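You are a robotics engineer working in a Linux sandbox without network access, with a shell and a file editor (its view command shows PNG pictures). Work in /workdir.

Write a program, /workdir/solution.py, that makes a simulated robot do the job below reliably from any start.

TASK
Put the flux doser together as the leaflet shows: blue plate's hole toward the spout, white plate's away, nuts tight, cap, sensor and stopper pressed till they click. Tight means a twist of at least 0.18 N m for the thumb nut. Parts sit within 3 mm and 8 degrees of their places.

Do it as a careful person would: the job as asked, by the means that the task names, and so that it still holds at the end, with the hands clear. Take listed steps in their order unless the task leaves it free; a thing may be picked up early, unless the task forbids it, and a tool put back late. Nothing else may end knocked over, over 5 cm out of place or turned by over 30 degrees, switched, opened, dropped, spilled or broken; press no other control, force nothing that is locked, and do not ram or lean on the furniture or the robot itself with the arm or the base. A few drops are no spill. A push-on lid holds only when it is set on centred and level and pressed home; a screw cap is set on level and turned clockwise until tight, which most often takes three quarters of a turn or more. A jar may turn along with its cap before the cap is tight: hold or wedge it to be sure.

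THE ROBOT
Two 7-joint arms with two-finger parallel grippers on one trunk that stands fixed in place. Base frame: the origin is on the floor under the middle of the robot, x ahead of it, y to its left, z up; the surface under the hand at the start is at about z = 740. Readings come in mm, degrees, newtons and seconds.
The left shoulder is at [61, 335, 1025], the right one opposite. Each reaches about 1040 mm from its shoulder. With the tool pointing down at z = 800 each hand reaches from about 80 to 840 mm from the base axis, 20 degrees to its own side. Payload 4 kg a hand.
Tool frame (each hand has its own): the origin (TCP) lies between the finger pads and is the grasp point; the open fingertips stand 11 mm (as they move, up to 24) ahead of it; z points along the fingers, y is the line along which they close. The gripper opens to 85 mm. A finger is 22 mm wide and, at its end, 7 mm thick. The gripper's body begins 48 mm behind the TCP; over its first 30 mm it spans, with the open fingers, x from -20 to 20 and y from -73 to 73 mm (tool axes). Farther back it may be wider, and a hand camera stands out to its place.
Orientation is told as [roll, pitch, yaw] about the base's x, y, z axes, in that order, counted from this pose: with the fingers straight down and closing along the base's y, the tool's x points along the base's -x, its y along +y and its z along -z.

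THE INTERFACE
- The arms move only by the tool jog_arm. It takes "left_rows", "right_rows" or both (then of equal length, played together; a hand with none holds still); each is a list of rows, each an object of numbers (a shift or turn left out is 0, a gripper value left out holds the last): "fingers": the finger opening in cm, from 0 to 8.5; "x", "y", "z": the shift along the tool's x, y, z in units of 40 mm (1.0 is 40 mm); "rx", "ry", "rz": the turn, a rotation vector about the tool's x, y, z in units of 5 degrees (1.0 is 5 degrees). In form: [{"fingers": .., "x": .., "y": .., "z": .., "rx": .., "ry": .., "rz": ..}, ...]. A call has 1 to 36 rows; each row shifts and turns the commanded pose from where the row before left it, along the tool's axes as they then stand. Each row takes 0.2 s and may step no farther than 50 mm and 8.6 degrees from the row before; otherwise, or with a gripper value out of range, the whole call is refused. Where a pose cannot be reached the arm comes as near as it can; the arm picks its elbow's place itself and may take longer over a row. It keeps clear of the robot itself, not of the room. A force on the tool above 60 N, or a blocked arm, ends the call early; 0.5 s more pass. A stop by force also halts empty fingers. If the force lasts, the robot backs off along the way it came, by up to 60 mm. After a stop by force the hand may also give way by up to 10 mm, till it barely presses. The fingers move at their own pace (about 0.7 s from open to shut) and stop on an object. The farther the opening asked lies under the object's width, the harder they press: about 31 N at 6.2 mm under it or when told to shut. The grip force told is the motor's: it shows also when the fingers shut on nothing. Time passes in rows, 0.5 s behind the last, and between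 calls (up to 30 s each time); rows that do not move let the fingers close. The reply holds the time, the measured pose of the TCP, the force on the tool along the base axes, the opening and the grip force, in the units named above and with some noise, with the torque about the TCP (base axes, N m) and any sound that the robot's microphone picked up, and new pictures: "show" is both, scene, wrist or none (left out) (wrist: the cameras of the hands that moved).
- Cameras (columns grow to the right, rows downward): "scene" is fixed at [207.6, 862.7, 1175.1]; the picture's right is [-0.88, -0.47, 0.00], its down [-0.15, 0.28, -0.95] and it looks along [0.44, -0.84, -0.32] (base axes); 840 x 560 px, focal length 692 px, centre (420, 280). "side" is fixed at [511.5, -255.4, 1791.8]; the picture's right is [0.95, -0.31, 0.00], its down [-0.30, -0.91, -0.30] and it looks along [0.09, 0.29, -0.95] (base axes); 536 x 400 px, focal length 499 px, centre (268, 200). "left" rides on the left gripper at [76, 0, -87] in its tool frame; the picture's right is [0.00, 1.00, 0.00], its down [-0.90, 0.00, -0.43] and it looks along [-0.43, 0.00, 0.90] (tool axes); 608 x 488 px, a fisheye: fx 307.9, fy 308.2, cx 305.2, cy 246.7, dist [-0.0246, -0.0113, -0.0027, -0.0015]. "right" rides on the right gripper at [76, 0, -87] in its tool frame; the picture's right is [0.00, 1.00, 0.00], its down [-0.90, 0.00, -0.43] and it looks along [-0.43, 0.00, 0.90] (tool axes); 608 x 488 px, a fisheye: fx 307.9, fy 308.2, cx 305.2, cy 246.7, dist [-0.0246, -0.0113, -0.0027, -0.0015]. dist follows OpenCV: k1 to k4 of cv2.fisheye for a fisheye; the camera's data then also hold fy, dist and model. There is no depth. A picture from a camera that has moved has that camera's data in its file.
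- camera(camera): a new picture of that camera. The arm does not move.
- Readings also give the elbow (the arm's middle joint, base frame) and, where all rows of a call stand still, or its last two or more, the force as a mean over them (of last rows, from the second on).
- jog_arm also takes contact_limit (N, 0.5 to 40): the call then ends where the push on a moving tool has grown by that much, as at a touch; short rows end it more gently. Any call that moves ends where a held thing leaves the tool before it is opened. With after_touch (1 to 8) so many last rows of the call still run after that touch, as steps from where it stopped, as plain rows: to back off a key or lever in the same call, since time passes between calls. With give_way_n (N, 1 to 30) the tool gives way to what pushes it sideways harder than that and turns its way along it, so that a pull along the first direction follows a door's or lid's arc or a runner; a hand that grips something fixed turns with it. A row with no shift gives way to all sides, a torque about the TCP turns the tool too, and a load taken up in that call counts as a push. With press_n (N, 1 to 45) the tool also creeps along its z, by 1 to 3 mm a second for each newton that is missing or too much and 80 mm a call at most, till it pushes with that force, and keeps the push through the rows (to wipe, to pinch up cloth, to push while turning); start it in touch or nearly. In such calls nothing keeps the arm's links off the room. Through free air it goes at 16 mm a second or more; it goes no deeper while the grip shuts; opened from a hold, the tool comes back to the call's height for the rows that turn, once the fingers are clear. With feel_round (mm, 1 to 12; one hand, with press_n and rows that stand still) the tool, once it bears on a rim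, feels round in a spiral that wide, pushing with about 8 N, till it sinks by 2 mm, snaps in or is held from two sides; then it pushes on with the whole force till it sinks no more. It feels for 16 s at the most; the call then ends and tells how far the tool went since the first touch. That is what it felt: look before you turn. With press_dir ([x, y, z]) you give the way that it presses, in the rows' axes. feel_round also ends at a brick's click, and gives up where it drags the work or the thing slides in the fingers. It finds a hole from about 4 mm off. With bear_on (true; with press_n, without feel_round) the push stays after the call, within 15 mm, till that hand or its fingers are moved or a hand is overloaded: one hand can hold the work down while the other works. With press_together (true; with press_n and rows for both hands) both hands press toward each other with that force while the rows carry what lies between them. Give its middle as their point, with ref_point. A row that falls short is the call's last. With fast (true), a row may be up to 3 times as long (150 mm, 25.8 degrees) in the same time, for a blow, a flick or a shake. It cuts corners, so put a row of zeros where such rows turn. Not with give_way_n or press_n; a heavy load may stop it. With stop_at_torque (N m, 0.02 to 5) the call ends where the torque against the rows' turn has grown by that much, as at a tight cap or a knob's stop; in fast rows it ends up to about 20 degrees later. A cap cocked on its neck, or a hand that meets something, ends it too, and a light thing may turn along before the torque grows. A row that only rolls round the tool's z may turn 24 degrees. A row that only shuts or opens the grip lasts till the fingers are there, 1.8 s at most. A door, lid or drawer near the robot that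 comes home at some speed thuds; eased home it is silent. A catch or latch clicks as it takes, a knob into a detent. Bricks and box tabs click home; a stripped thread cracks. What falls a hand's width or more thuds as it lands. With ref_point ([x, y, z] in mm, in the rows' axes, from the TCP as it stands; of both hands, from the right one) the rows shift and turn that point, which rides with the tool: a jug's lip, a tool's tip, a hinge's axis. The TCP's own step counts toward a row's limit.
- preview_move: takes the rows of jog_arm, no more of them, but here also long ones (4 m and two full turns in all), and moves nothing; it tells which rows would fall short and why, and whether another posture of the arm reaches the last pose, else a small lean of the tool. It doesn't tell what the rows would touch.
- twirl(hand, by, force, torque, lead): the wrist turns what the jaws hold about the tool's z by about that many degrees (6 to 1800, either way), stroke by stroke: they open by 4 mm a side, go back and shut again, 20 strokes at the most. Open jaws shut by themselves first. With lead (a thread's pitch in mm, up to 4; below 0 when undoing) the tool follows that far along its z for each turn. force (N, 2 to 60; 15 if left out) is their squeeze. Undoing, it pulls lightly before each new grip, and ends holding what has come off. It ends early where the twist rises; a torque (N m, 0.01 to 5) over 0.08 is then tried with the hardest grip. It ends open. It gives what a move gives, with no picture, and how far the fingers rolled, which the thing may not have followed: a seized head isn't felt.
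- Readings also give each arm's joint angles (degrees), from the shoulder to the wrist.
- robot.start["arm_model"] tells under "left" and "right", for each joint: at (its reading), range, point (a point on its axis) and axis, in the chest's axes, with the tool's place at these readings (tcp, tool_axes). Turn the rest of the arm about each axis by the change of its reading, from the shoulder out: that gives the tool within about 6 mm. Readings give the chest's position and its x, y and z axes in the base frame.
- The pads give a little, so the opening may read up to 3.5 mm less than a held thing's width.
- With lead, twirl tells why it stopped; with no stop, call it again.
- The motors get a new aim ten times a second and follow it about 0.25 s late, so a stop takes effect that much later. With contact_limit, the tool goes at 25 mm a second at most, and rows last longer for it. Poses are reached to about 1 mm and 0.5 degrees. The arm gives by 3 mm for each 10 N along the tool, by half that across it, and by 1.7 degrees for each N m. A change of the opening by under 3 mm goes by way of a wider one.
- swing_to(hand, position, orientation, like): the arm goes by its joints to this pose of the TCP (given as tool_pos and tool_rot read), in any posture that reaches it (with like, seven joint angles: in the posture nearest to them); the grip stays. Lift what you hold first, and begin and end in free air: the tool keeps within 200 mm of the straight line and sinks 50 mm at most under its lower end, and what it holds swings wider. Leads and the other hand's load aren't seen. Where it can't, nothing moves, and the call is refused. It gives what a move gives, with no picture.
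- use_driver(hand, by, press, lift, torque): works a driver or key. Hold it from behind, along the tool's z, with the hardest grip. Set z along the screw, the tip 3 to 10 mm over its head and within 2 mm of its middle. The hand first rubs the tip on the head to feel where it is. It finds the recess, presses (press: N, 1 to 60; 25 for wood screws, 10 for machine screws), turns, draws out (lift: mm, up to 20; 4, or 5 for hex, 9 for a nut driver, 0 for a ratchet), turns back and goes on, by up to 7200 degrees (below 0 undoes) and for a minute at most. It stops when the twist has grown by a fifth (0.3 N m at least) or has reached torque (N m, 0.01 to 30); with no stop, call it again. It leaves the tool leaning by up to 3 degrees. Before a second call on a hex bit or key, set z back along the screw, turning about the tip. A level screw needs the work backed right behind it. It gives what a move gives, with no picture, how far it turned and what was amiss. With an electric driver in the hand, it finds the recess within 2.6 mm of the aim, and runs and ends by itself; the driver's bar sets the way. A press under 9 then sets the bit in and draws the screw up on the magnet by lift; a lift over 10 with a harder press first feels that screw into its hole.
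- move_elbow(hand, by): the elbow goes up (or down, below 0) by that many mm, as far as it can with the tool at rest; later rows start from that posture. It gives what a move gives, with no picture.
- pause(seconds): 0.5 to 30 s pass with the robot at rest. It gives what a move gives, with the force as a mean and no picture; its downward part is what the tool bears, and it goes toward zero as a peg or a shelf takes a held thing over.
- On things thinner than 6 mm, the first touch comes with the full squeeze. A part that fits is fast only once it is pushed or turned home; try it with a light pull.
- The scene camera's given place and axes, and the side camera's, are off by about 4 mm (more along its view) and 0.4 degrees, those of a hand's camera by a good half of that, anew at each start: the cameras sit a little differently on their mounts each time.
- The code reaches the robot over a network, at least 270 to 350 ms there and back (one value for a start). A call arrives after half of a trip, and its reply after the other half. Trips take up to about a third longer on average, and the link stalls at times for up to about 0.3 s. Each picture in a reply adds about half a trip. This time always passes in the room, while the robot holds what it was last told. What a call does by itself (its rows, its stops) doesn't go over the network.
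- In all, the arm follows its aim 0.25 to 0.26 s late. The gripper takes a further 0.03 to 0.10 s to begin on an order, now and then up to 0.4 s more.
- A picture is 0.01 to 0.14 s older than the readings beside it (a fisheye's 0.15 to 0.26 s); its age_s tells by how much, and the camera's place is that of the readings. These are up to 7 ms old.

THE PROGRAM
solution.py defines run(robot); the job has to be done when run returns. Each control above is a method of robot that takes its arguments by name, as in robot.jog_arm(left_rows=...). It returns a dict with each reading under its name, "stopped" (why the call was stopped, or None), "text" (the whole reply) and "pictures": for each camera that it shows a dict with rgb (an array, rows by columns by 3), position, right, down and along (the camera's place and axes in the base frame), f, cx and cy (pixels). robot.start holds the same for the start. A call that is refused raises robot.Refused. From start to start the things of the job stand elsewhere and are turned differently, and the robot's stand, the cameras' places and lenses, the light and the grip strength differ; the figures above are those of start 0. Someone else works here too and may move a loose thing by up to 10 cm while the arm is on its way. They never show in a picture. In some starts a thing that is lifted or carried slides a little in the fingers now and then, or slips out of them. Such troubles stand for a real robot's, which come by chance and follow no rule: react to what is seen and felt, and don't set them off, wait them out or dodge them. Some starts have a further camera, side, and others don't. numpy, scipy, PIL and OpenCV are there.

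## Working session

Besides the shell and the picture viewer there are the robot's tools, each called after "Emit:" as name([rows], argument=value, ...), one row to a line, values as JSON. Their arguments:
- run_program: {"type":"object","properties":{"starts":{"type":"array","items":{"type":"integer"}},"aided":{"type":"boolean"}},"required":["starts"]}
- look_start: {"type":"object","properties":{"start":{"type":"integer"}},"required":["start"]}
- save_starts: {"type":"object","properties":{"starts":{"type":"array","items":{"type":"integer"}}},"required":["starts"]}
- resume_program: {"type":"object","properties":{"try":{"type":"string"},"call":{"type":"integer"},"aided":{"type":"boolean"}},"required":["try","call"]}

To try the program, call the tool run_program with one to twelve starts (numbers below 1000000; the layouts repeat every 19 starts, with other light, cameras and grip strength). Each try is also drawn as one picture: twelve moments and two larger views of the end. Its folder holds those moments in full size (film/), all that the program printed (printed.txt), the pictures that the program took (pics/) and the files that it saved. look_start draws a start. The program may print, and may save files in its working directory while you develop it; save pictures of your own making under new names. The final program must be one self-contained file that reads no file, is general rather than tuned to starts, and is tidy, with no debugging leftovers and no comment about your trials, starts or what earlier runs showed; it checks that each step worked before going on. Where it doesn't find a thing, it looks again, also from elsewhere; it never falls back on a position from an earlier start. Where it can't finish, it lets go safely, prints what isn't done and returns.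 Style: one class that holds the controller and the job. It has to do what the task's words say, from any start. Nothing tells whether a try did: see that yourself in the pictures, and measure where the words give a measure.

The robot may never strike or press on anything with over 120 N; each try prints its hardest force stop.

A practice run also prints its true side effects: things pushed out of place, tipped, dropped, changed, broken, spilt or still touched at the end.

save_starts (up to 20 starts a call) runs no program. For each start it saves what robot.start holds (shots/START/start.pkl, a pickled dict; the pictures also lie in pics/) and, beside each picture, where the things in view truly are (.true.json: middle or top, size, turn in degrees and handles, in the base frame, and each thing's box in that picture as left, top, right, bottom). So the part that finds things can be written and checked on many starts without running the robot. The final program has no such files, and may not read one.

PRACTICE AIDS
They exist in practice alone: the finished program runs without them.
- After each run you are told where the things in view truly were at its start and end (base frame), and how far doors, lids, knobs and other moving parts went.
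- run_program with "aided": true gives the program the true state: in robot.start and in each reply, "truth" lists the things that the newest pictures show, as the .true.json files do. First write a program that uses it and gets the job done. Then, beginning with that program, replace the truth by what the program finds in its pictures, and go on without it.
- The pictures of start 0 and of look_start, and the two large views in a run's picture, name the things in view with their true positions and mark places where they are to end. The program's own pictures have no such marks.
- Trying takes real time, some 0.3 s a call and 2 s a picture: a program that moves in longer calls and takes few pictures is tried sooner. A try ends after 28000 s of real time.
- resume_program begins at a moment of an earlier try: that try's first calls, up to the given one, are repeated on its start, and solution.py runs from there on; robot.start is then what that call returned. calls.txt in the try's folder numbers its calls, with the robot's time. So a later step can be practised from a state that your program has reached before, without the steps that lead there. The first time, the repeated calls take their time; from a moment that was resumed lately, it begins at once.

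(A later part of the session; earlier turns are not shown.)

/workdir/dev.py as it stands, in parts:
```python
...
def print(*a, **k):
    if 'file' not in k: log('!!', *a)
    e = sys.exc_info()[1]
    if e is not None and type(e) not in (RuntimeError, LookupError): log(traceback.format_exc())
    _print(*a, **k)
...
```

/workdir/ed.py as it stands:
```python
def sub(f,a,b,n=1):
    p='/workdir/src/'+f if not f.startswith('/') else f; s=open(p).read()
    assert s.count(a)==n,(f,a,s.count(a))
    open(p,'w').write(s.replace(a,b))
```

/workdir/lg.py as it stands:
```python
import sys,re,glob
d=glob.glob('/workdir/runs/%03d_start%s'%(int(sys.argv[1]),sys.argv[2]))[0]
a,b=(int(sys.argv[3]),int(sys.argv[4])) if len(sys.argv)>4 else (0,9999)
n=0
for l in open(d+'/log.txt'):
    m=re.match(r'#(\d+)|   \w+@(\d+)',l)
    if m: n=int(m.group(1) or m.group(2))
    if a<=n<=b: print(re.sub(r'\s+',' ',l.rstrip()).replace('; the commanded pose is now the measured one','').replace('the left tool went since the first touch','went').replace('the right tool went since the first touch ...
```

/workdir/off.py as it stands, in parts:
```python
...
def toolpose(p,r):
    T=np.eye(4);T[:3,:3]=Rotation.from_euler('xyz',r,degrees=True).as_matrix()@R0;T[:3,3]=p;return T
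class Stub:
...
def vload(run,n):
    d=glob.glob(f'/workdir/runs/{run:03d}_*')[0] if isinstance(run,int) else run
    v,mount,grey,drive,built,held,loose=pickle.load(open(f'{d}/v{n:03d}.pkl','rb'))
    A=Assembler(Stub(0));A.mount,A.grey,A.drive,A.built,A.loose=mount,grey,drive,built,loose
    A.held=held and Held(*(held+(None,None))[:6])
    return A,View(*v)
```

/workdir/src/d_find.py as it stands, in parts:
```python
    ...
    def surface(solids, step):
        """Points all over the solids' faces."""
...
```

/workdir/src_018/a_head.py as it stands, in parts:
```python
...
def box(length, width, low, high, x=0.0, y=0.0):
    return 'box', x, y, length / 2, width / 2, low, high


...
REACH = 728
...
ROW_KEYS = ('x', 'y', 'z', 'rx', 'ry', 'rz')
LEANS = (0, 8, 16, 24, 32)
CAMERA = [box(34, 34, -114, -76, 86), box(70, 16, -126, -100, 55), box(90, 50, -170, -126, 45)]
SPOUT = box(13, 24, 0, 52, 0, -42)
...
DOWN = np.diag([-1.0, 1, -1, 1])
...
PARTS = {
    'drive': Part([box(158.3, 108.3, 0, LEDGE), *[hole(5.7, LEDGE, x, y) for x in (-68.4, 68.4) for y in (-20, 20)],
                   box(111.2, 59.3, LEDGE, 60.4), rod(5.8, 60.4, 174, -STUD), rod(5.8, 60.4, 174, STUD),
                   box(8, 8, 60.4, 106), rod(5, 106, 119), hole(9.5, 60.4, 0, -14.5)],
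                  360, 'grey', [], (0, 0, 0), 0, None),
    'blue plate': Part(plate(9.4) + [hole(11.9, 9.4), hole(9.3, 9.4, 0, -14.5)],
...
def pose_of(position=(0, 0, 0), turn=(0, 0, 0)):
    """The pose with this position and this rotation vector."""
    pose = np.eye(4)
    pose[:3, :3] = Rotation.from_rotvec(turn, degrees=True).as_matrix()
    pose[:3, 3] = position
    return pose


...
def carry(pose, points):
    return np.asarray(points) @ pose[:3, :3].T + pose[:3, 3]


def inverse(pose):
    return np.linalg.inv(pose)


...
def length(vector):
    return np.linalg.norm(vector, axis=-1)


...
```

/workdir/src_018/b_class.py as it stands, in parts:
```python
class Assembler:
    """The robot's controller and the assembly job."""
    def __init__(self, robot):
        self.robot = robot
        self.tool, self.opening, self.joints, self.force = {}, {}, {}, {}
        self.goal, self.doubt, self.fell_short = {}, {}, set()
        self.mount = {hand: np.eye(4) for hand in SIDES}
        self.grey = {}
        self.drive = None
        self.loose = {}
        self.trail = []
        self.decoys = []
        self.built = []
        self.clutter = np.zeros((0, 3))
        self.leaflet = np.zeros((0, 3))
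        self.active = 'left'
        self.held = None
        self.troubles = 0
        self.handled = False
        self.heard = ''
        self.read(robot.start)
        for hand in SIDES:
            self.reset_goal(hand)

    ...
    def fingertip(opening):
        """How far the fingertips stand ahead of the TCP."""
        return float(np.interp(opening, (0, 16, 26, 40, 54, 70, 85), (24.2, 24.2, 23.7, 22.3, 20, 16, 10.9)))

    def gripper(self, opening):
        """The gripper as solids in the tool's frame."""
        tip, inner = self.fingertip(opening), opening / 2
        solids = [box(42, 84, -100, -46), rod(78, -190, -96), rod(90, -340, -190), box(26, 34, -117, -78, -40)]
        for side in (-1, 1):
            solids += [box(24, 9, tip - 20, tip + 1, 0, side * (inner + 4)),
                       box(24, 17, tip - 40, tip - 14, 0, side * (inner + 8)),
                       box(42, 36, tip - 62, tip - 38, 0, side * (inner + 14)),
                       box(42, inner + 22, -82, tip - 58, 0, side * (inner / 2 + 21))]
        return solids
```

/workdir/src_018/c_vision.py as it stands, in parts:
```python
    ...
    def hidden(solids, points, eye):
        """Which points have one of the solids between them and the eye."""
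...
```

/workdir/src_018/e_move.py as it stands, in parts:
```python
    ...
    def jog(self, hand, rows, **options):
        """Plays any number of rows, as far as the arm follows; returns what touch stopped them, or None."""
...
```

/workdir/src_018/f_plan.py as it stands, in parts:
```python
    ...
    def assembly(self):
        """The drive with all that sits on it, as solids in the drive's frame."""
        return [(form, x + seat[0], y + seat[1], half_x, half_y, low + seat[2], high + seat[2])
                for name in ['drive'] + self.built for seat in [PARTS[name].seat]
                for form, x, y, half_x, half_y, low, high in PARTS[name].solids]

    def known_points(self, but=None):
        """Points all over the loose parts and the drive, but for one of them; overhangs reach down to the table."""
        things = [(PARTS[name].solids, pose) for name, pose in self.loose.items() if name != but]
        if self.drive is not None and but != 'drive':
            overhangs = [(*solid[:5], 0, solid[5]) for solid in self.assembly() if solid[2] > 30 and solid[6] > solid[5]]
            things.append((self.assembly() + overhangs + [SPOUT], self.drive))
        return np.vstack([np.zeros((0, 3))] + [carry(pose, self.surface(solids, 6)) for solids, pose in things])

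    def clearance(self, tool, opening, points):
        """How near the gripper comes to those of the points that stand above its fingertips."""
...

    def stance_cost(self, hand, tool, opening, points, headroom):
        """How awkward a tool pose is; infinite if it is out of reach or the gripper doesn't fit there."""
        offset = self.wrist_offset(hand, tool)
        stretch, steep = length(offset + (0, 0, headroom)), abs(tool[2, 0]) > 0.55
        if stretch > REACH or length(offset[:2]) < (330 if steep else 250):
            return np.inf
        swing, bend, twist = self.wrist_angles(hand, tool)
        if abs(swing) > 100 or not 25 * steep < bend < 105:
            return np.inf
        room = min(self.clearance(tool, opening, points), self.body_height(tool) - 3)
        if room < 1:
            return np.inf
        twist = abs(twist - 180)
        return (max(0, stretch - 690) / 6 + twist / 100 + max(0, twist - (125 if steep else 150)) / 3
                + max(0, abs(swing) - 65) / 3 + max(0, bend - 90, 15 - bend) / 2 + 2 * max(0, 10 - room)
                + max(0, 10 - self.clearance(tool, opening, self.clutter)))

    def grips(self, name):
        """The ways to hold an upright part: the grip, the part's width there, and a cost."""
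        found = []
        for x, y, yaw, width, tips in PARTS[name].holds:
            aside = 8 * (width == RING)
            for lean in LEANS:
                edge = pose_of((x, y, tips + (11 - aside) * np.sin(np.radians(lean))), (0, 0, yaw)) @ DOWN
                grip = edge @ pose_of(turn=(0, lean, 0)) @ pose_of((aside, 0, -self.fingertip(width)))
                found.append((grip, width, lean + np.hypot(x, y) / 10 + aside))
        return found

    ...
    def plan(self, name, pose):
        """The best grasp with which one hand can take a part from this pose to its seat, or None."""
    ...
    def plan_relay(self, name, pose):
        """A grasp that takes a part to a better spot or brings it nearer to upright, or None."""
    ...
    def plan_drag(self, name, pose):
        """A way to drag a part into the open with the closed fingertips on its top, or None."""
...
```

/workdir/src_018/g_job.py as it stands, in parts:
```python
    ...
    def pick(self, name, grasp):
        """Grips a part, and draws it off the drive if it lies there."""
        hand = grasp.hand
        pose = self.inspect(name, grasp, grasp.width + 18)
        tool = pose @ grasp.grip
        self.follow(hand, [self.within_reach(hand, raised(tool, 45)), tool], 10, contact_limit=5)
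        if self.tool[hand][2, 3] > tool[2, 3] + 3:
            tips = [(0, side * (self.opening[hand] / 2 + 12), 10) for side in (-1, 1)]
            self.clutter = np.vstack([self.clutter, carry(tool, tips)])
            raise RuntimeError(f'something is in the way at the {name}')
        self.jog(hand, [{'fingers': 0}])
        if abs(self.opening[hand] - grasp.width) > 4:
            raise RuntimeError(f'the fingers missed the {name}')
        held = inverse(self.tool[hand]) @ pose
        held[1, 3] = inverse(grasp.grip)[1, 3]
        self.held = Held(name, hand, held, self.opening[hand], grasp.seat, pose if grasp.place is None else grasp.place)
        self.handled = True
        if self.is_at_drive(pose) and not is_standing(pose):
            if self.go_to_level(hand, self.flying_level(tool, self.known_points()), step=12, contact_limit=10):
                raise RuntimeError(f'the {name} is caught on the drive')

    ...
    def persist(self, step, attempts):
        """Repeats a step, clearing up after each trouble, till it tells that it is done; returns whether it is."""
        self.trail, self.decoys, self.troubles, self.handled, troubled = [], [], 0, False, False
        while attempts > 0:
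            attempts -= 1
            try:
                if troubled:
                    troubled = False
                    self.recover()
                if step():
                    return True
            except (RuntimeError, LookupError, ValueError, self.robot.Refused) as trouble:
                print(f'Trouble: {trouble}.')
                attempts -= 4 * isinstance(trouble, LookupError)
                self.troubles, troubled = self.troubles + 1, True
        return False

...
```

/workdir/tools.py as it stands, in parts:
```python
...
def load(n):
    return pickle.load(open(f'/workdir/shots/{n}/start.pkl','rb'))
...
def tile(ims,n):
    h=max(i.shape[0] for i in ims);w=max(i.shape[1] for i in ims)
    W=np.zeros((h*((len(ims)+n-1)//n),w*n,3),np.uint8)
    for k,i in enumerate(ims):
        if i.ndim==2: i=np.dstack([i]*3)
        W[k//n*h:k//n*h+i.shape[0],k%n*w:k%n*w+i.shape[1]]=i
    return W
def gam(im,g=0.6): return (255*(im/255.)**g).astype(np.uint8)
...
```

View /workdir/o.png

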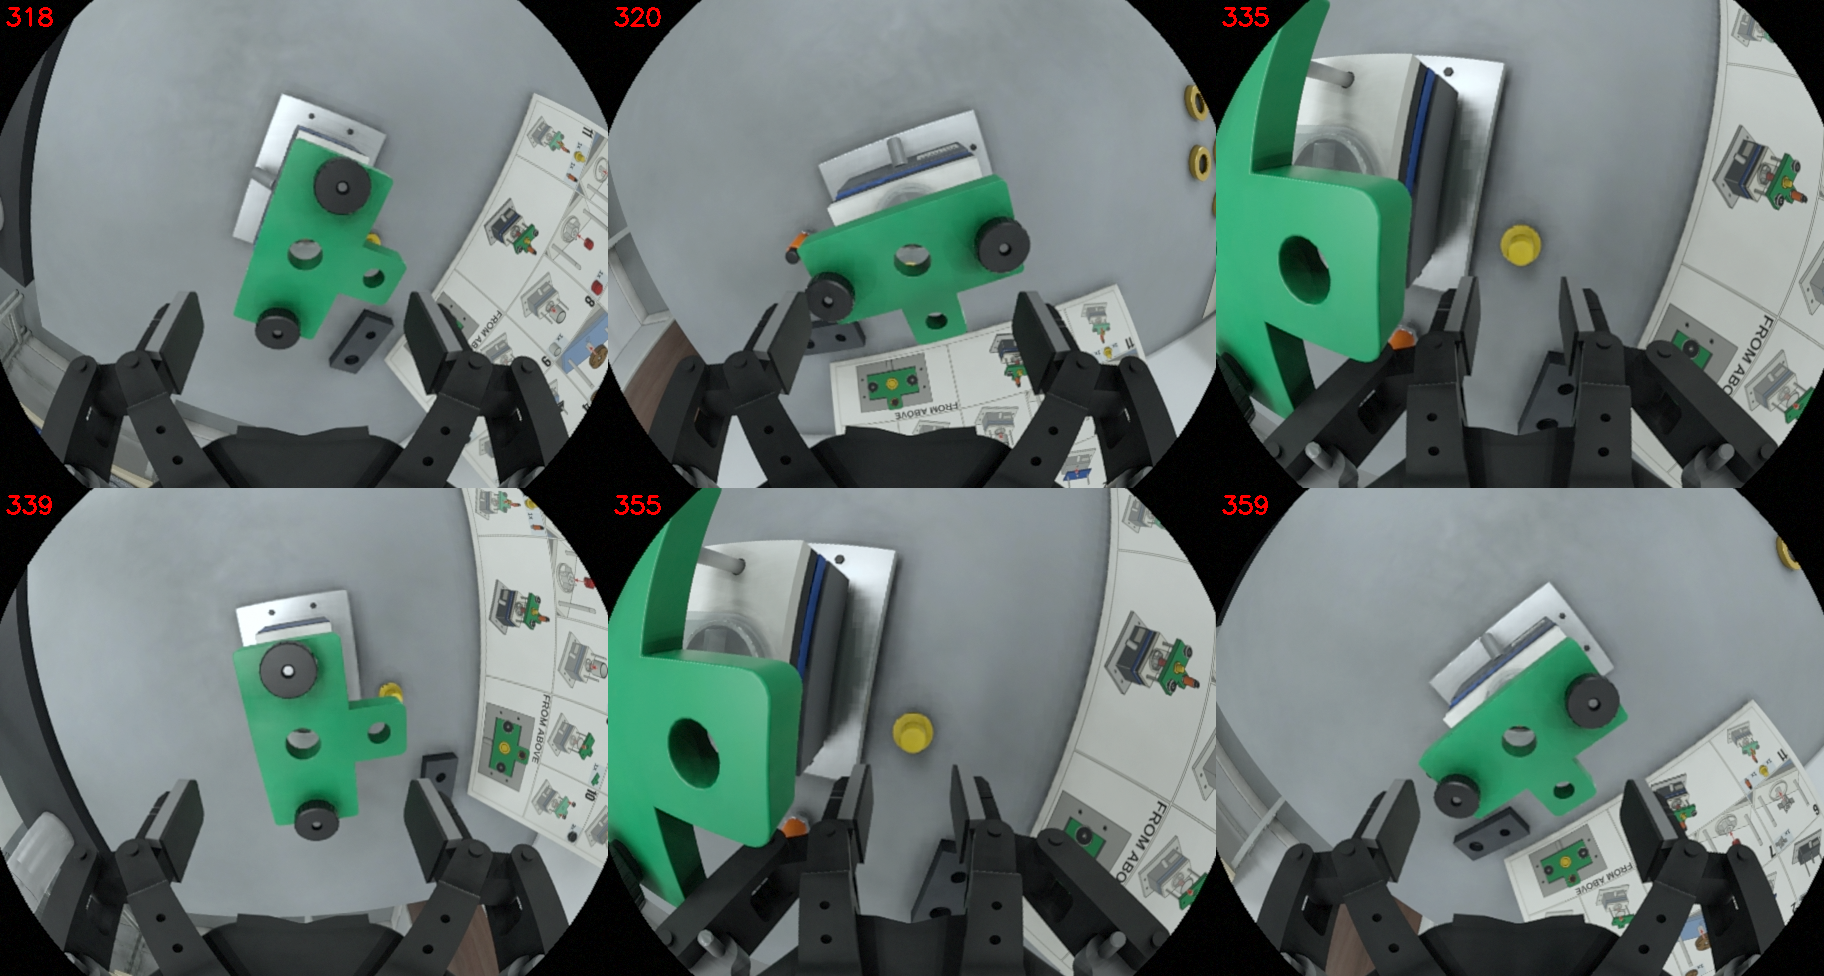

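```bash
cd /workdir && export OMP_NUM_THREADS=1 OPENBLAS_NUM_THREADS=1 && python3 lg.py 18 101 352 364 | cut -c1-260; python3 lg.py 18 105 44 52 | cut -c1-260; cat > t45.py <<'E'
from off import *
A=Assembler(Stub(0)); A.drive=pose_of((577,-102,740),(0,0,-87)); A.built=list(PARTS)[1:-2]
pts=A.known_points()
for dz in (0,-10,-20,-30,-40,-50,-65):
    tool=toolpose((666.3,-133.5,846.6+dz),(-.1,7.8,-75.1))
    real=carry(A.drive,A.surface(A.assembly(),2)); local=carry(inverse(tool),real); out=[]
    for form,x,y,hx,hy,low,high in A.gripper(34)+CAMERA:
        o=np.abs(local-(x,y,(low+high)/2))
        if form=='rod': o[:,0],o[:,1]=length(o[:,:2]),0
        o-=(hx,hy,(high-low)/2); d=length(np.maximum(o,0))+np.minimum(o.max(1),0); out.append(round(d.min(),1))
    print(dz,round(A.clearance(tool,34,pts),1),out)
E
python3 t45.py
```

```text
#352 1286 jog r rows=8 imit=7 602.7 -67.8 932.3 / 0.1 0.1 -119.8 F 2.9 1.3 -0.2 T 0.07 0.1 0.02 w15.5 heard: snap | TOUCH 8
#353 1288 jog r rows=4 601.5 -69.3 956.6 / -0.2 -0.2 -119.8 w25.6
 drive@354 True [-0.09 -0.26] 0.00 shares [0.59] 0.59 off [0.5 0.9 1.
 seated@354 0.62 col 0.63 TRUE stopper off [0.5 0.9 0.3] tilt 0
CHECKPOINT stopper True 354 cpu 2
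== pick sensor 0.2 right [ 0. 0. 48.1 0. 0. 0. ] at [ 698.54 -133.78 740. ] tilt 0
#355 1292 jog r rows=9 699.9 -133.6 955.6 / 0.0 0.3 -149.8 w36.4
#356 1297 jog r rows=11 imit=8 697.6 -133.9 853.8 / -0.1 0.0 -150.0 w36.4
 close@357 [ 0.65 -0.05] 0.0 score 0.58 TRUE sensor off [-0.2 -0.2 0.2] tilt 0
#358 1301 jog r rows=8 imit=5 699.7 -137.0 816.7 / -0.3 0.0 -150.0 F 1.4 -3.7 -0.8 T 0.17 0.0 0.14 w36.4 TOUCH 6
!! Trouble: something is in the way at the sensor.
#359 1304 jog r rows=4 699.9 -135.0 842.5 / 0.3 -0.1 -150.0 w46.6
#360 1309 jog r rows=19 602.6 -68.8 964.7 / 0.2 0.1 -63.7 w85.1
 drive@361 True [3.53 3.28] 2.95 shares [0.19] 0.66 off [0. 0.6 1.
#362 1321 jog r rows=8 698.0 -133.5 963.0 / 0.2 0.2 -72.4 w85.1
#364 1328 jog r rows=29 698.1 -133.1 965.9 / -0.2 -0.2 107.8 w85.1
 detect@44 blue plate 0 0.84 [451.36 70.26] TRUE blue plate off [ 0.6 -0.3 -0.2] tilt 0
 detect@44 wheel 0 0.77 [467.58 162.72] TRUE wheel off [ 0.4 -0.7 -0.2] tilt 0
 detect@44 housing 0 0.77 [748.48 242.39] TRUE housing off [ 0.5 -1.4 -0.2] tilt 0
 detect@44 white plate 0 0.68 [631.58 124.72] TRUE white plate off [ 0.4 -0.7 0. ] tilt 0
 detect@44 stirrer 0 0.72 [720.09 -8.79] TRUE stirrer off [ 0.9 -1.2 -0.2] tilt 0
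 detect@44 cap 0 0.68 [ 665.1 -202.78] TRUE cap off [-0.1 -1.2 -1. ] tilt 0
 detect@44 holder 0 0.82 [ 577.46 -353.35] TRUE holder off [ 0.1 -1.3 0. ] tilt 0
 detect@44 first nut 0 0.75 [ 774.42 -355.15] TRUE first nut off [ 0.6 -0.9 -0.4] tilt 0
 detect@44 second nut 0 0.75 [ 451.33 -213.18] TRUE second nut off [ 0.7 -0.8 -0.4] tilt 0
 detect@44 stopper 0 0.79 [ 689.52 -137.33] TRUE stopper off [ 0.5 -0.7 0.2] tilt 0
 detect@44 sensor 0 0.62 [ 597.16 -225.5 ] TRUE sensor off [-0.2 -0.5 0.2] tilt 0
 detect@44 barrel 0 0.54 [ 400.22 -317.48] TRUE barrel off [-0.2 -1.5 -0.5] tilt 0
CHECKPOINT survey True 44 cpu 33
== pick blue plate 12.8 right [-15. 0. 22. 0. 0. 0.] at [451.36 70.26 740. ] tilt 0
#45 137 jog l rows=34 379.7 400.3 1079.8 / -0.3 -0.2 44.8 w85.0
#46 143 jog r rows=24 464.8 68.9 827.0 / 0.0 0.1 173.0 w71.9
 close@47 [0.09 0.02] 0.0 score 0.92 TRUE blue plate off [ 0.6 -0.3 -0.2] tilt 0
#48 148 jog r rows=8 imit=5 466.3 67.6 765.3 / 0.1 0.1 173.0 w72.7 TOUCH 8
!! Trouble: something is in the way at the blue plate.
#49 150 jog r rows=6 466.2 68.0 836.1 / 0.0 0.1 173.0 w83.2
#50 155 jog r rows=21 578.4 -100.1 965.7 / -0.2 0.0 -65.6 w83.2
 drive@51 True [-0.45 0.11] 0.02 shares [0.74] 0.74 off [ 0.5 -1.2
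#52 160 jog r rows=15 377.6 -401.9 1079.8 / -0.1 0.2 -45.2 w83.2
0 7.1 [np.float64(11.3), np.float64(44.8), np.float64(124.3), np.float64(58.4), np.float64(32.4), np.float64(25.7), np.float64(9.5), np.float64(9.4), np.float64(61.6), np.float64(50.4), np.float64(39.3), np.float64(36.4), np.float64(29.4), np.float64(51.6), np.float64(74.8)]
-10 7.2 [np.float64(11.7), np.float64(35.0), np.float64(114.8), np.float64(56.1), np.float64(32.4), np.float64(25.0), np.float64(14.3), np.float64(9.7), np.float64(69.1), np.float64(55.9), np.float64(40.8), np.float64(36.8), np.float64(19.5), np.float64(42.4), np.float64(64.9)]
-20 7.4 [np.float64(13.1), np.float64(25.4), np.float64(105.4), np.float64(55.4), np.float64(30.1), np.float64(25.0), np.float64(14.1), np.float64(10.0), np.float64(71.0), np.float64(62.4), np.float64(44.5), np.float64(37.3), np.float64(9.5), np.float64(33.5), np.float64(54.9)]
-30 1.6 [np.float64(14.4), np.float64(16.1), np.float64(96.2), np.float64(55.5), np.float64(29.8), np.float64(24.2), np.float64(8.8), np.float64(10.3), np.float64(64.1), np.float64(69.8), np.float64(49.9), np.float64(37.8), np.float64(1.6), np.float64(25.2), np.float64(45.0)]
-40 1.4 [np.float64(15.8), np.float64(8.6), np.float64(87.1), np.float64(56.0), np.float64(29.8), np.float64(22.4), np.float64(8.7), np.float64(10.6), np.float64(57.7), np.float64(67.9), np.float64(56.7), np.float64(38.4), np.float64(1.4), np.float64(16.9), np.float64(35.1)]
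-50 1.4 [np.float64(17.2), np.float64(7.5), np.float64(78.2), np.float64(56.7), np.float64(23.5), np.float64(22.4), np.float64(8.7), np.float64(9.3), np.float64(52.4), np.float64(61.0), np.float64(64.2), np.float64(39.4), np.float64(1.4), np.float64(11.0), np.float64(25.2)]
-65 1.4 [np.float64(16.5), np.float64(8.3), np.float64(65.4), np.float64(58.0), np.float64(10.7), np.float64(21.2), np.float64(6.1), np.float64(9.3), np.float64(47.3), np.float64(52.7), np.float64(64.9), np.float64(45.0), np.float64(1.4), np.float64(10.4), np.float64(10.4)]
```

```bash
cd /workdir && export OMP_NUM_THREADS=1 OPENBLAS_NUM_THREADS=1 && cat > t46.py <<'E'
from off import *
ims=[]
for run,n in (('runs/018_start101',357),('runs/018_start101',361),('runs/018_start101',351)):
    A,v=vload(run,n); im=gam(v.image,.55).copy()
    # mask of the model: cast rays
    H,W=im.shape[:2]; u,w=np.meshgrid(np.arange(0,W,2),np.arange(0,H,2)); f,c,d=v.lens
    x,y=(u-c[0])/f[0],(w-c[1])/f[1]; r=np.hypot(x,y)+1e-9; a=r.copy()
    for _ in range(8): a=np.minimum(r/np.polyval([*d[::-1],1],a**2),1.3)
    ray=np.stack([np.sin(a)*x/r,np.sin(a)*y/r,np.cos(a)],-1).reshape(-1,3)*400
    eye=inverse(v.tool)@A.eye(v); m=A.hidden(A.gripper(v.opening),carry(eye,ray),eye[:3,3]).reshape(u.shape).astype(np.uint8)
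    m=cv2.resize(m,(W,H),interpolation=cv2.INTER_NEAREST); e=cv2.morphologyEx(m,cv2.MORPH_GRADIENT,np.ones((2,2)))>0; im[e]=(255,0,255); ims.append(im); print(v.opening)
cv2.imwrite('o.png',tile(ims,3)[...,::-1])
E
python3 t46.py
```

```text
36.4
85.1
15.5
```

View /workdir/o.png

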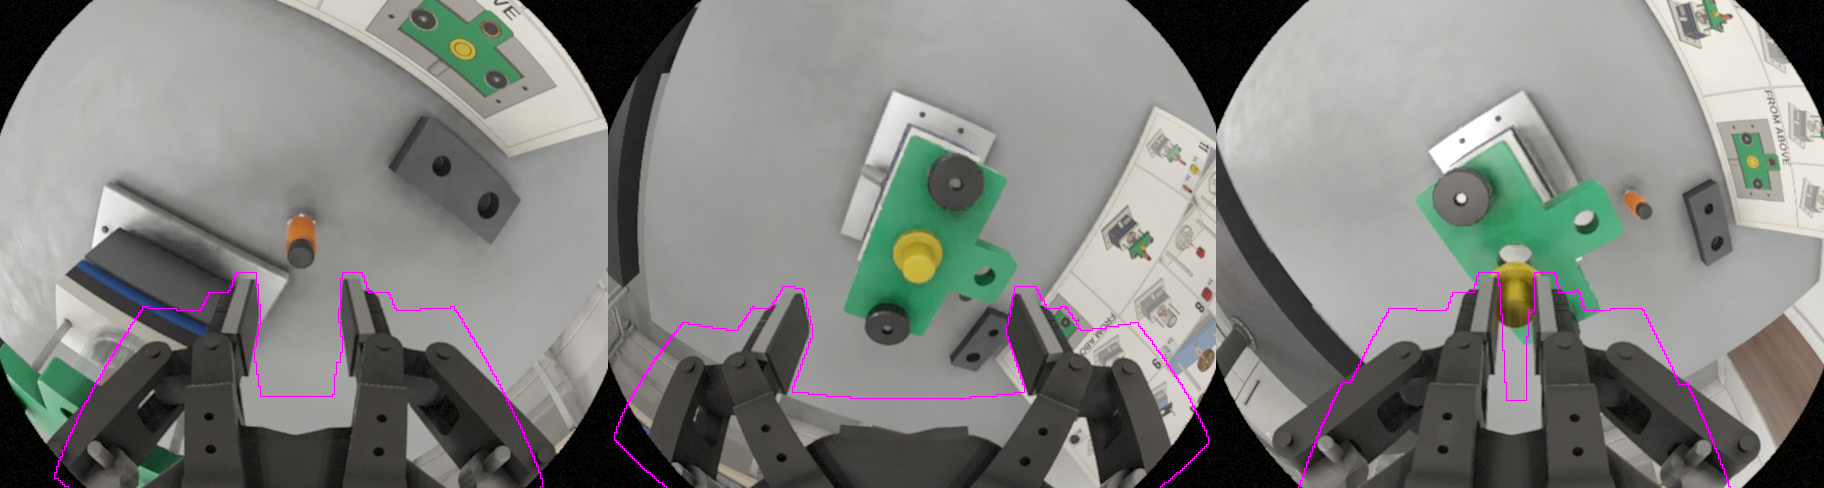

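```bash
cd /workdir && export OMP_NUM_THREADS=1 OPENBLAS_NUM_THREADS=1 && cat > t47.py <<'E'
from off import *
for n,pts in ((351,[(522,443),(543,445),(410,352),(73,440)]),(357,[(535,460),(553,458),(440,352)]),(361,[(521,366)])):
    A,v=vload('runs/018_start101',n); f,c,d=v.lens; eye=inverse(v.tool)@A.eye(v)
    for p in pts:
        x,y=(np.array(p)-c)/f; r=np.hypot(x,y); a=r
        for _ in range(8): a=r/np.polyval([*d[::-1],1],a**2)
        ray=eye[:3,:3]@np.array([np.sin(a)*x/r,np.sin(a)*y/r,np.cos(a)])
        print(v.opening,p,[(eye[:3,3]+ray*(X-eye[0,3])/ray[0]).round(1) for X in (10,14)])
E
python3 t47.py
```

```text
15.5 (522, 443) [array([ 10. ,  57.3, -64. ]), array([ 14. ,  54. , -65.4])]
15.5 (543, 445) [array([ 10. ,  64. , -67.9]), array([ 14. ,  60.2, -69. ])]
15.5 (410, 352) [array([ 10. ,  34.4, -22.8]), array([ 14. ,  32.5, -26.7])]
15.5 (73, 440) [array([ 10. , -58.7, -64.7]), array([ 14., -55., -66.])]
36.4 (535, 460) [array([ 10. ,  59.7, -72. ]), array([ 14. ,  56.3, -72.9])]
36.4 (553, 458) [array([ 10. ,  66.1, -74.6]), array([ 14. ,  62.3, -75.4])]
36.4 (440, 352) [array([ 10. ,  44.9, -25. ]), array([ 14. ,  42.3, -28.8])]
85.1 (521, 366) [array([ 10. ,  71.1, -36.9]), array([ 14. ,  66.9, -39.9])]
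```

```bash
cd /workdir && export OMP_NUM_THREADS=1 OPENBLAS_NUM_THREADS=1 && python3 - <<'E'
from ed import sub
sub('b_class.py',"""        for side in (-1, 1):
            solids += [box(24, 9, tip - 20, tip + 1, 0, side * (inner + 4)),
                       box(24, 17, tip - 40, tip - 14, 0, side * (inner + 8)),
                       box(42, 36, tip - 62, tip - 38, 0, side * (inner + 14)),
                       box(42, inner + 22, -82, tip - 58, 0, side * (inner / 2 + 21))]
""","""        link = np.linspace((56 + inner / 6, -62 - inner * 0.6), (inner + 26, tip - 50), 4)[:3]
        for side in (-1, 1):
            solids += [box(24, 9, tip - 20, tip + 1, 0, side * (inner + 4)),
                       box(24, 17, tip - 40, tip - 14, 0, side * (inner + 8)),
                       box(42, 36, tip - 62, tip - 38, 0, side * (inner + 14)),
                       box(42, inner + 22, -82, tip - 58, 0, side * (inner / 2 + 21)),
                       *[box(26, 22, z - 9, z + 9, 0, side * y) for y, z in link]]
""")
sub('a_head.py',"CAMERA = [box(34, 34, -114, -76, 86)","CAMERA = [box(42, 46, -116, -73, 86)")
sub('b_class.py',"        self.decoys = []\n","        self.decoys = []\n        self.misgrips = []\n")
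sub('f_plan.py',"""        if stretch > REACH or length(offset[:2]) < (330 if steep else 250):
            return np.inf
""","""        if stretch > REACH or length(offset[:2]) < (330 if steep else 250) or self.has_failed(tool):
            return np.inf
""")
sub('f_plan.py',"""    def stance_cost(self, hand""","""    def has_failed(self, tool):
        \"\"\"Whether the fingers have come down much like this before, in vain.\"\"\"
        return any(length(tool[:3, 3] - other[:3, 3]) < 12 and abs(tool[:3, 1] @ other[:3, 1]) > 0.94
                   and tool[:3, 2] @ other[:3, 2] > 0.97 for other in self.misgrips)

    def stance_cost(self, hand""")
sub('g_job.py',"""        if self.tool[hand][2, 3] > tool[2, 3] + 3:
            tips = [(0, side * (self.opening[hand] / 2 + 12), 10) for side in (-1, 1)]
            self.clutter = np.vstack([self.clutter, carry(tool, tips)])
            raise RuntimeError(f'something is in the way at the {name}')
        self.jog(hand, [{'fingers': 0}])
        if abs(self.opening[hand] - grasp.width) > 4:
            raise RuntimeError(f'the fingers missed the {name}')
""","""        self.misgrips.append(tool)
        if self.tool[hand][2, 3] > tool[2, 3] + 3:
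            raise RuntimeError(f'something is in the way at the {name}')
        self.jog(hand, [{'fingers': 0}])
        if abs(self.opening[hand] - grasp.width) > 4:
            raise RuntimeError(f'the fingers missed the {name}')
        self.misgrips.pop()
""")
sub('g_job.py',"""        self.trail, self.decoys, self.troubles, self.handled, troubled = [], [], 0, False, False
""","""        self.trail, self.decoys, self.misgrips = [], [], []
        self.troubles, self.handled, troubled = 0, False, False
""")
E
python3 t46.py; cat t2.py; cat t37.py; cat t40.py
```

```text
36.4
85.1
15.5
from off import *
import sys
xs,ys=TABLE_GRID
for n in map(int,sys.argv[1:]):
    A,V,P=calibrated(n); t0=time.time()
    vs=[v for t,v in V if t!='drive']
    mount=A.mount; A.mount={h:np.eye(4) for h in SIDES}
    ex=A.examine; log={}
    def examine(k,v,p,s=0):
        r=ex(k,v,p,s); log.setdefault(k,[]).append(r[1]); return r
    A.examine=examine
    charts=A.locate(['drive','white plate'],vs,xs,ys,least=.2)
    A.drive=A.loose.pop('drive'); A.map_clutter(charts[10],xs,ys); nl=len(A.leaflet)
    A.mount=mount; log.pop('white plate'); vs=[v for t,v in V]
    A.drive=ex('drive',vs,A.drive,4)[0]
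    A.map_clutter(A.locate(list(PARTS)[1:],vs,xs,ys)[10],xs,ys); first={k:max(l) for k,l in log.items()}
    print('leaf',nl//30,len(A.leaflet)//30,end=' ')
    P['second nut']=P['first nut']
    out=[]
    for k in PARTS:
        p=A.drive if k=='drive' else A.loose.get(k)
        e=99 if p is None else min(length(p[:2,3]-t[:2,3]) for t in P[k])
        ok=e<3 and any(length(p[:2,3]-t[:2,3])<3 and (not PARTS[k].symmetry or abs(wrap(turn_of(inverse(t)@p)[2],PARTS[k].symmetry))<3) for t in P[k])
        if not ok or first.get(k,0)<.55: out.append('%s %s%.2f e%.1f'%(k[:4],'' if ok else 'MISS ',first.get(k,0),e))
    t1=time.time()
    pickle.dump({k:v for k,v in A.__dict__.items() if k not in('robot','examine')},open(f'/tmp/state{n}.pkl','wb'))
    pl=[]
    for k in list(PARTS)[1:]:
        if k not in A.loose: continue
        g=A.plan(k,A.loose[k])
        if g is None:
            r=A.plan_relay(k,A.loose[k])
            pl.append('%s:%s'%(k[:4],'RELAY %s%d w%d lean%d %s'%(r.hand[0],r.cost,r.width,np.degrees(np.arccos(-r.grip[2,2]))+.5,r.place[:2,3].astype(int)) if r else 'NONE'))
        elif g.cost>25: pl.append('%s:%s%d'%(k[:4],g.hand[0],g.cost))
        A.built.append(k);del A.loose[k]
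    print(n,', '.join(out),'|',', '.join(pl),int(t1-t0),int(time.time()-t1),flush=True)
from off import *
CASES=[(92,146,'cap',152),(92,281,'stopper',330),(93,120,'stirrer',134),(93,144,'barrel',150),(94,80,'housing',90),(96,153,'barrel',166),(97,288,'second nut',330),(98,205,'first nut',246),(99,88,'housing',94),(95,92,'housing',105),(98,176,'holder',186),(90,355,'sensor',400),(100,50,'blue plate',95),(91,242,'second nut',283)]
def case(st,n0,name,n1,run=17):
    d=f'runs/{run:03d}_start{st}'
    ns=[m for m in sorted(int(f[-7:-4]) for f in glob.glob(d+'/v*.pkl')) if n0<m<=n1]
    A,_=vload(d,ns[0]); V=[vload(d,n)[1] for n in ns]; A.drive=vload(d,ns[1])[0].drive; A.held=None
    T=[t for n in ns if os.path.exists(f'{d}/t{n:03d}.pkl') for t in pickle.load(open(f'{d}/t{n:03d}.pkl','rb')) if NAMES.get(t['name'])==name.replace('second','first')]
    other=[p for k,p in A.loose.items() if 'nut' in k]+[A.seat_of(k) for k in A.built if 'nut' in k]
    T=[t for t in T if 'nut' not in name or all(length(t['centre'][:2]-p[:2,3])>6 for p in other)]
    return A,V,ns,(T[0] if T else None)
import os
if __name__=='__main__':
    for c in CASES:
        A,V,ns,t=case(*c)
        print(c,len(V),[int(length(v.camera[:2,3]-A.drive[:2,3])) for v in V][:9], t and (carry(inverse(A.drive),t['centre']).round(),t.get('tilt'),round(wrap(t['yaw']-heading(A.drive[:,0])))))
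    d='runs/017_start91'; ims=[]
    for n in (140,164,166,168,170,172,174,176,178,180,182,184,186,188):
        if os.path.exists(f'{d}/v{n:03d}.pkl'): ims.append(n)
    print(ims)
from t37 import *
import sys
def show(A,name,V,t,tag):
    t0=time.time(); p,s=A.detect_stray(name,V)
    err=lambda p:(carry(p,(0,15.5*(name=='holder'),height_of(name)/2))-t['centre']).round()
    print(tag,len(V),'true',carry(inverse(A.drive),t['centre']).round(),t.get('tilt'),'%.0fs'%(time.time()-t0),'=> %.2f'%s,err(p),'tilt %.0f'%tilt_of(p))
    for l in A.ranking: print('     ',' | '.join('%.2f e%d t%d'%(s,length(err(p)),tilt_of(p)) for p,s in l[:6]))
if __name__=='__main__':
  for i in map(int,sys.argv[1:]):
    c=CASES[i]; A,V,ns,t=case(*c); name=c[2]
    V=[v for v in V if length(v.camera[:2,3]-A.drive[:2,3])<170 and v.opening>80][:6]
    show(A,name,V,t,c)
```

View /workdir/o.png

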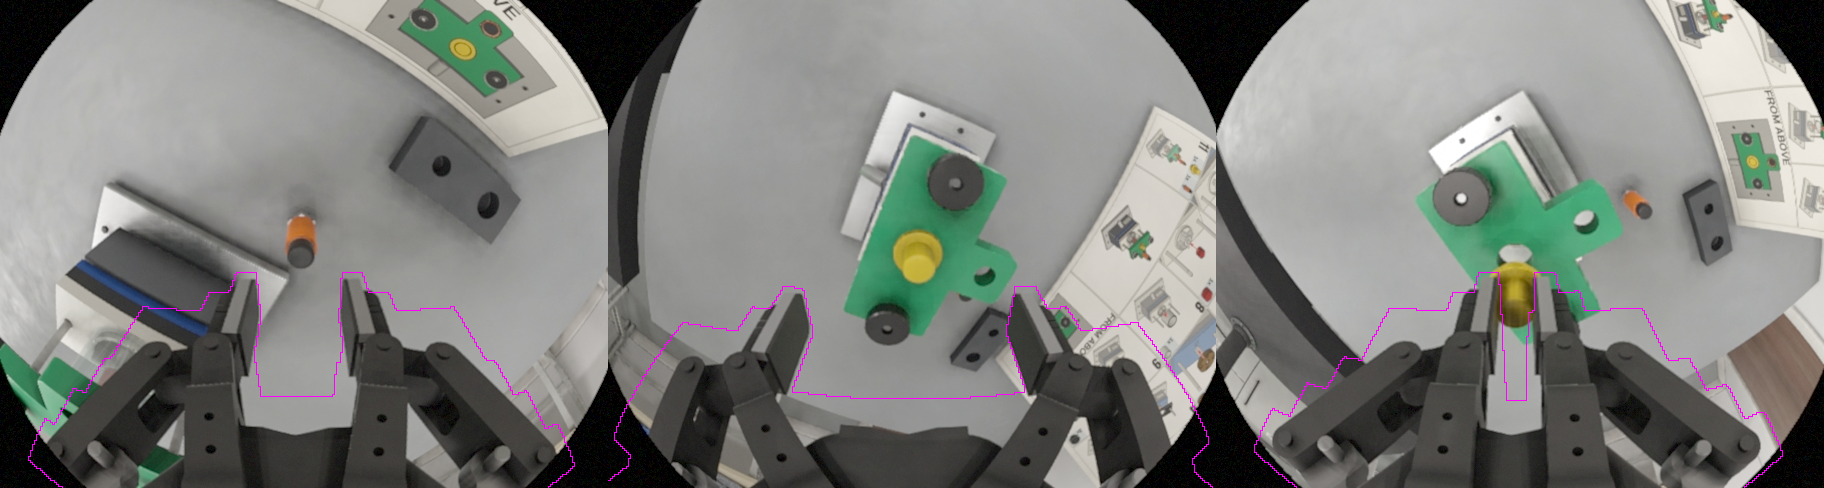

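```bash
cd /workdir && export OMP_NUM_THREADS=1 OPENBLAS_NUM_THREADS=1 && ls /tmp/state*.pkl | wc -l; cat > t48.py <<'E'
from off import *
import sys
def desc(A,k,p):
    g=A.plan(k,p)
    if g: return g,('%s%d'%(g.hand[0],g.cost))
    r=A.plan_relay(k,p)
    if r: return r,'RELAY %s%d w%d lean%d %s'%(r.hand[0],r.cost,r.width,np.degrees(np.arccos(-r.grip[2,2]))+.5,r.place[:2,3].astype(int))
    r=A.plan_drag(k,p)
    return r,('DRAG %s%d %s'%(r.hand[0],r.cost,r.place[:2,3].astype(int)) if r else 'NONE')
def state(n):
    A=Assembler(Stub(n)); A.__dict__.update(pickle.load(open(f'/tmp/state{n}.pkl','rb'))); return A
if __name__=='__main__':
  for n in map(int,sys.argv[1:]):
    A=state(n); pl=[]; t=time.time()
    for k in list(PARTS)[1:]:
        if k not in A.loose: pl.append(k+' missing'); continue
        g,d=desc(A,k,A.loose[k])
        if g is None or g.seat is None or g.cost>25: pl.append(k[:4]+':'+d)
        if k=='stopper' and n==29:
            print('124 case',desc(A,k,pose_of((666,-131,740)))[1])
        A.built.append(k);del A.loose[k]
    print(n,', '.join(pl),int(time.time()-t),flush=True)
E
(python3 t48.py $(seq 19 28) > o1.txt 2>&1 & python3 t48.py $(seq 29 37) > o2.txt 2>&1; wait); cat o1.txt o2.txt
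```

```text
19
19 blue:RELAY l10 w54 lean8 [440 210], barr:RELAY r17 w52 lean16 [ 725 -225] 4
20 hous:RELAY l16 w38 lean8 [485 180] 4
21  3
22 whit:RELAY l25 w46 lean16 [725 300] 3
23  2
24  2
25 blue:l31, cap:RELAY l18 w16 lean16 [590 105], firs:RELAY r9 w26 lean8 [ 635 -240] 8
26  3
27 whit:l36, cap:RELAY l17 w16 lean16 [725 300], seco:RELAY l10 w26 lean8 [725 195] 5
28 whee:l30, whit:RELAY l3 w54 lean0 [590  75], stir:RELAY l0 w25 lean0 [590 105], firs:RELAY r22 w26 lean16 [ 635 -240] 4
124 case DRAG r7 [ 711 -131]
29 stir:RELAY l9 w25 lean8 [620  60] 12
30 stop:r27 3
31 whee:RELAY l16 w40 lean16 [590 255], whit:RELAY l16 w54 lean8 [725 165], firs:RELAY r16 w26 lean16 [ 545 -150], sens:RELAY r47 w18 lean32 [590 -45] 10
32 cap:RELAY l24 w16 lean24 [590 105], sens:RELAY r16 w18 lean16 [ 680 -180] 6
33 hous:RELAY l15 w54 lean8 [530 255], whit:RELAY l32 w46 lean24 [545 300], hold:RELAY r3 w54 lean0 [ 575 -120], stop:RELAY r3 w16 lean0 [ 590 -105] 7
34  4
35 stir:RELAY l36 w25 lean32 [725 300], firs:RELAY r0 w26 lean0 [ 515 -180] 3
36  3
37 cap:RELAY l32 w16 lean32 [710 300] 4
```

```bash
cd /workdir && export OMP_NUM_THREADS=1 OPENBLAS_NUM_THREADS=1 && python3 - <<'E'
from ed import sub
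sub('a_head.py',"LEANS = (0, 8, 16, 24, 32)","LEANS = (0, 8, 16, 24, 32, -8, -16)")
sub('f_plan.py',"""                edge = pose_of((x, y, tips + (11 - aside) * np.sin(np.radians(lean))), (0, 0, yaw)) @ DOWN
                grip = edge @ pose_of(turn=(0, lean, 0)) @ pose_of((aside, 0, -self.fingertip(width)))
                found.append((grip, width, lean + np.hypot(x, y) / 10 + aside))
""","""                edge = pose_of((x, y, tips + (11 - aside) * np.sin(np.radians(abs(lean)))), (0, 0, yaw)) @ DOWN
                grip = edge @ pose_of(turn=(0, lean, 0)) @ pose_of((np.copysign(aside, lean), 0, -self.fingertip(width)))
                found.append((grip, width, max(lean, -1.5 * lean) + np.hypot(x, y) / 10 + aside))
""")
E
python3 t48.py 29 25 27 30 31; python3 lg.py 18 105 | grep -n -i "stirrer" | cut -c1-200 | head -30;  python3 lg.py 18 107 | grep -n -i "stirrer" | cut -c1-200 | head -30
```

```text
124 case r24
29 stir:RELAY l9 w25 lean8 [620  60] 7
25 blue:l31, cap:RELAY l18 w16 lean16 [590 105], firs:RELAY r9 w26 lean8 [ 635 -240] 7
27 whit:l29, cap:RELAY l17 w16 lean16 [725 300], seco:RELAY l10 w26 lean8 [725 195] 6
30  3
31 whee:RELAY l16 w40 lean16 [590 255], whit:RELAY l16 w54 lean8 [725 165], firs:RELAY r16 w26 lean16 [ 545 -150], sens:l28 6
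31: detect@44 stirrer 0 0.72 [720.09 -8.79] TRUE stirrer off [ 0.9 -1.2 -0.2] tilt 0
149:== pick stirrer 9.7 left [ 2.34 2.34 27.05 0. 8. 45. ] at [720.09 -8.79 740. ] tilt 0 to [620. 60. 740.] tilt 0
152: close@137 [ 0.68 -0.01] -0.1 score 0.81 TRUE stirrer off [ 0.2 -1.2 -0.2] tilt 0
157: held@142 moved [-0.24 -0.58 -0.81] [-0.02 5.23 0.25] shares 0.37 0.7 TRUE stirrer off [ 0.2 -0.5 0.3] tilt 4 own tilt 4.9
160:== pick stirrer 4.6 right [ 0. 0. 25.75 0. 0. 45. ] at [620. 60. 740.] tilt 0
164: close@148 [-0.09 0.94] 0.4 score 0.76 TRUE stirrer off [ 0.1 -0.9 -0.2] tilt 0
167:######## drop stirrer at row 9 of 12
169:!! Trouble: the stirrer slipped out of the fingers.
181: detect@168 stirrer 0 0.30 [775.34 83.94] TRUE stirrer off [-132.3 -79.9 5.7] tilt 90
182: detect@168 stirrer 90 0.32 [642.52 4.93] TRUE stirrer off [-7.7 -0.1 -0.3] tilt 90
183: detect@168 stirrer 180 0.31 [779.54 -39.92] TRUE stirrer off [-136.5 43.9 6.8] tilt 90
184: detect@168 stirrer 0 0.21 [ 472.85 -217.86] TRUE stirrer off [170.2 221.9 5.8] tilt 90
185: detect@168 stirrer 90 0.09 [ 572.29 -218.36] TRUE stirrer off [ 78.8 223.8 -0.3] tilt 90
186: detect@168 stirrer 180 0.18 [ 448.43 -190.73] TRUE stirrer off [194.6 194.7 6.8] tilt 90
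187: stray@168 stirrer 0.21 [ 4. -10. 87.] tilt 42 TRUE stirrer off [ 81.2 111.6 -79.4] tilt 90
202: detect@194 stirrer 0 0.24 [545.72 548.86] TRUE stirrer off [ 97.3 -544.9 5.8] tilt 90
203: detect@194 stirrer 90 0.35 [922.51 161.06] TRUE stirrer off [-280.5 -148.9 -0.3] tilt 90
204: detect@194 stirrer 180 0.23 [616.58 484.88] TRUE stirrer off [ 26.4 -480.9 6.8] tilt 90
205:!! Trouble: the stirrer is nowhere to be seen.
216: detect@210 stirrer 0 0.31 [775.85 83.66] TRUE stirrer off [-132.9 -79.7 5.7] tilt 90
217: detect@210 stirrer 90 0.28 [655.64 9.24] TRUE stirrer off [-10.2 2.6 -0.3] tilt 90
218: detect@210 stirrer 180 0.30 [781.43 -41.47] TRUE stirrer off [-138.4 45.5 6.8] tilt 90
219: detect@210 stirrer 0 0.21 [ 758.69 -205.62] TRUE stirrer off [-115.7 209.6 5.8] tilt 90
220: detect@210 stirrer 90 0.08 [ 555.44 -215.08] TRUE stirrer off [ 79.4 218. -0.3] tilt 90
221: detect@210 stirrer 180 0.18 [ 448.86 -190.89] TRUE stirrer off [194.1 194.9 6.8] tilt 90
222: stray@210 stirrer 0.27 [ 6. -14. 94.] tilt 102 TRUE stirrer off [ 87.6 111.7 -78.4] tilt 90
237: detect@236 stirrer 0 0.22 [747.06 569.62] TRUE stirrer off [-104.1 -565.6 5.8] tilt 90
238: detect@236 stirrer 90 0.22 [920.76 457.9 ] TRUE stirrer off [-277.1 -462.1 -0.3] tilt 90
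239: detect@236 stirrer 180 0.23 [615.89 485.71] TRUE stirrer off [ 27.1 -481.7 6.8] tilt 90
240:!! Trouble: the stirrer is nowhere to be seen.
32: detect@44 stirrer 0 0.65 [702.37 -87.23] TRUE stirrer off [ 0.6 0.2 -0.3] tilt 0
152:== pick stirrer 4.4 right [ 0. 0. 25.75 0. 0. 45. ] at [702.37 -87.23 740. ] tilt 0
155: close@138 [0.92 0.56] -0.4 score 0.79 TRUE stirrer off [-0.3 -0.3 -0.3] tilt 0
158:######## drop stirrer at row 9 of 12
160:!! Trouble: the stirrer slipped out of the fingers.
172: detect@158 stirrer 0 0.34 [ 830.47 -166.53] TRUE stirrer off [-216.5 -27.5 5.8] tilt 90
173: detect@158 stirrer 90 0.14 [521.82 -20.57] TRUE stirrer off [ 90.1 -181.4 -0.3] tilt 90
174: detect@158 stirrer 180 0.30 [ 853.39 -267.78] TRUE stirrer off [-239.4 73.8 6.8] tilt 90
175: detect@158 stirrer 0 0.21 [605.49 10.9 ] TRUE stirrer off [ 8.5 -204.9 5.8] tilt 90
176: detect@158 stirrer 90 0.20 [598.67 4.88] TRUE stirrer off [ 14. -190.7 -0.3] tilt 90
177: detect@158 stirrer 180 0.21 [532.78 6.77] TRUE stirrer off [ 81.2 -200.8 6.8] tilt 90
178: stray@158 stirrer 0.26 [-70. 15. 10.] tilt 14 TRUE stirrer off [ 3.9 -250.2 -3.8] tilt 90
195: detect@186 stirrer 0 0.25 [594.3 597.69] TRUE stirrer off [ 19.7 -791.7 5.8] tilt 90
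196: detect@186 stirrer 90 0.00
197: detect@186 stirrer 180 0.30 [666.99 613.97] TRUE stirrer off [ -53. -808. 6.8] tilt 90
198:!! Trouble: the stirrer is nowhere to be seen.
211: detect@204 stirrer 0 0.35 [ 832.3 -260.54] TRUE stirrer off [-218.3 66.5 5.8] tilt 90
212: detect@204 stirrer 90 0.17 [524.25 -14.92] TRUE stirrer off [ 88.2 -187.2 -0.3] tilt 90
213: detect@204 stirrer 180 0.24 [ 634.36 -147.15] TRUE stirrer off [-20.4 -46.8 6.8] tilt 90
214: detect@204 stirrer 0 0.22 [624.85 122.75] TRUE stirrer off [ -10.9 -316.7 5.7] tilt 90
215: detect@204 stirrer 90 0.21 [598.98 4.24] TRUE stirrer off [ 14. -190. -0.3] tilt 90
216: detect@204 stirrer 180 0.20 [591.66 11.3 ] TRUE stirrer off [ 22.3 -205.3 6.8] tilt 90
217: stray@204 stirrer 0.23 [ 2. -4. 103.] tilt 73 TRUE stirrer off [ 72.2 -273.5 -91.8] tilt 90
232: detect@230 stirrer 0 0.30 [560.7 562.69] TRUE stirrer off [ 53.3 -756.7 5.8] tilt 90
233: detect@230 stirrer 90 0.00
234: detect@230 stirrer 180 0.29 [560.15 565.06] TRUE stirrer off [ 53.9 -759.1 6.8] tilt 90
235:!! Trouble: the stirrer is nowhere to be seen.
247: detect@247 stirrer 0 0.31 [ 828.72 -135.84] TRUE stirrer off [-214.7 -58.2 5.8] tilt 90
248: detect@247 stirrer 90 0.00
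249: detect@247 stirrer 180 0.32 [834.63 -73.43] TRUE stirrer off [-220.6 -120.6 6.8] tilt 90
```

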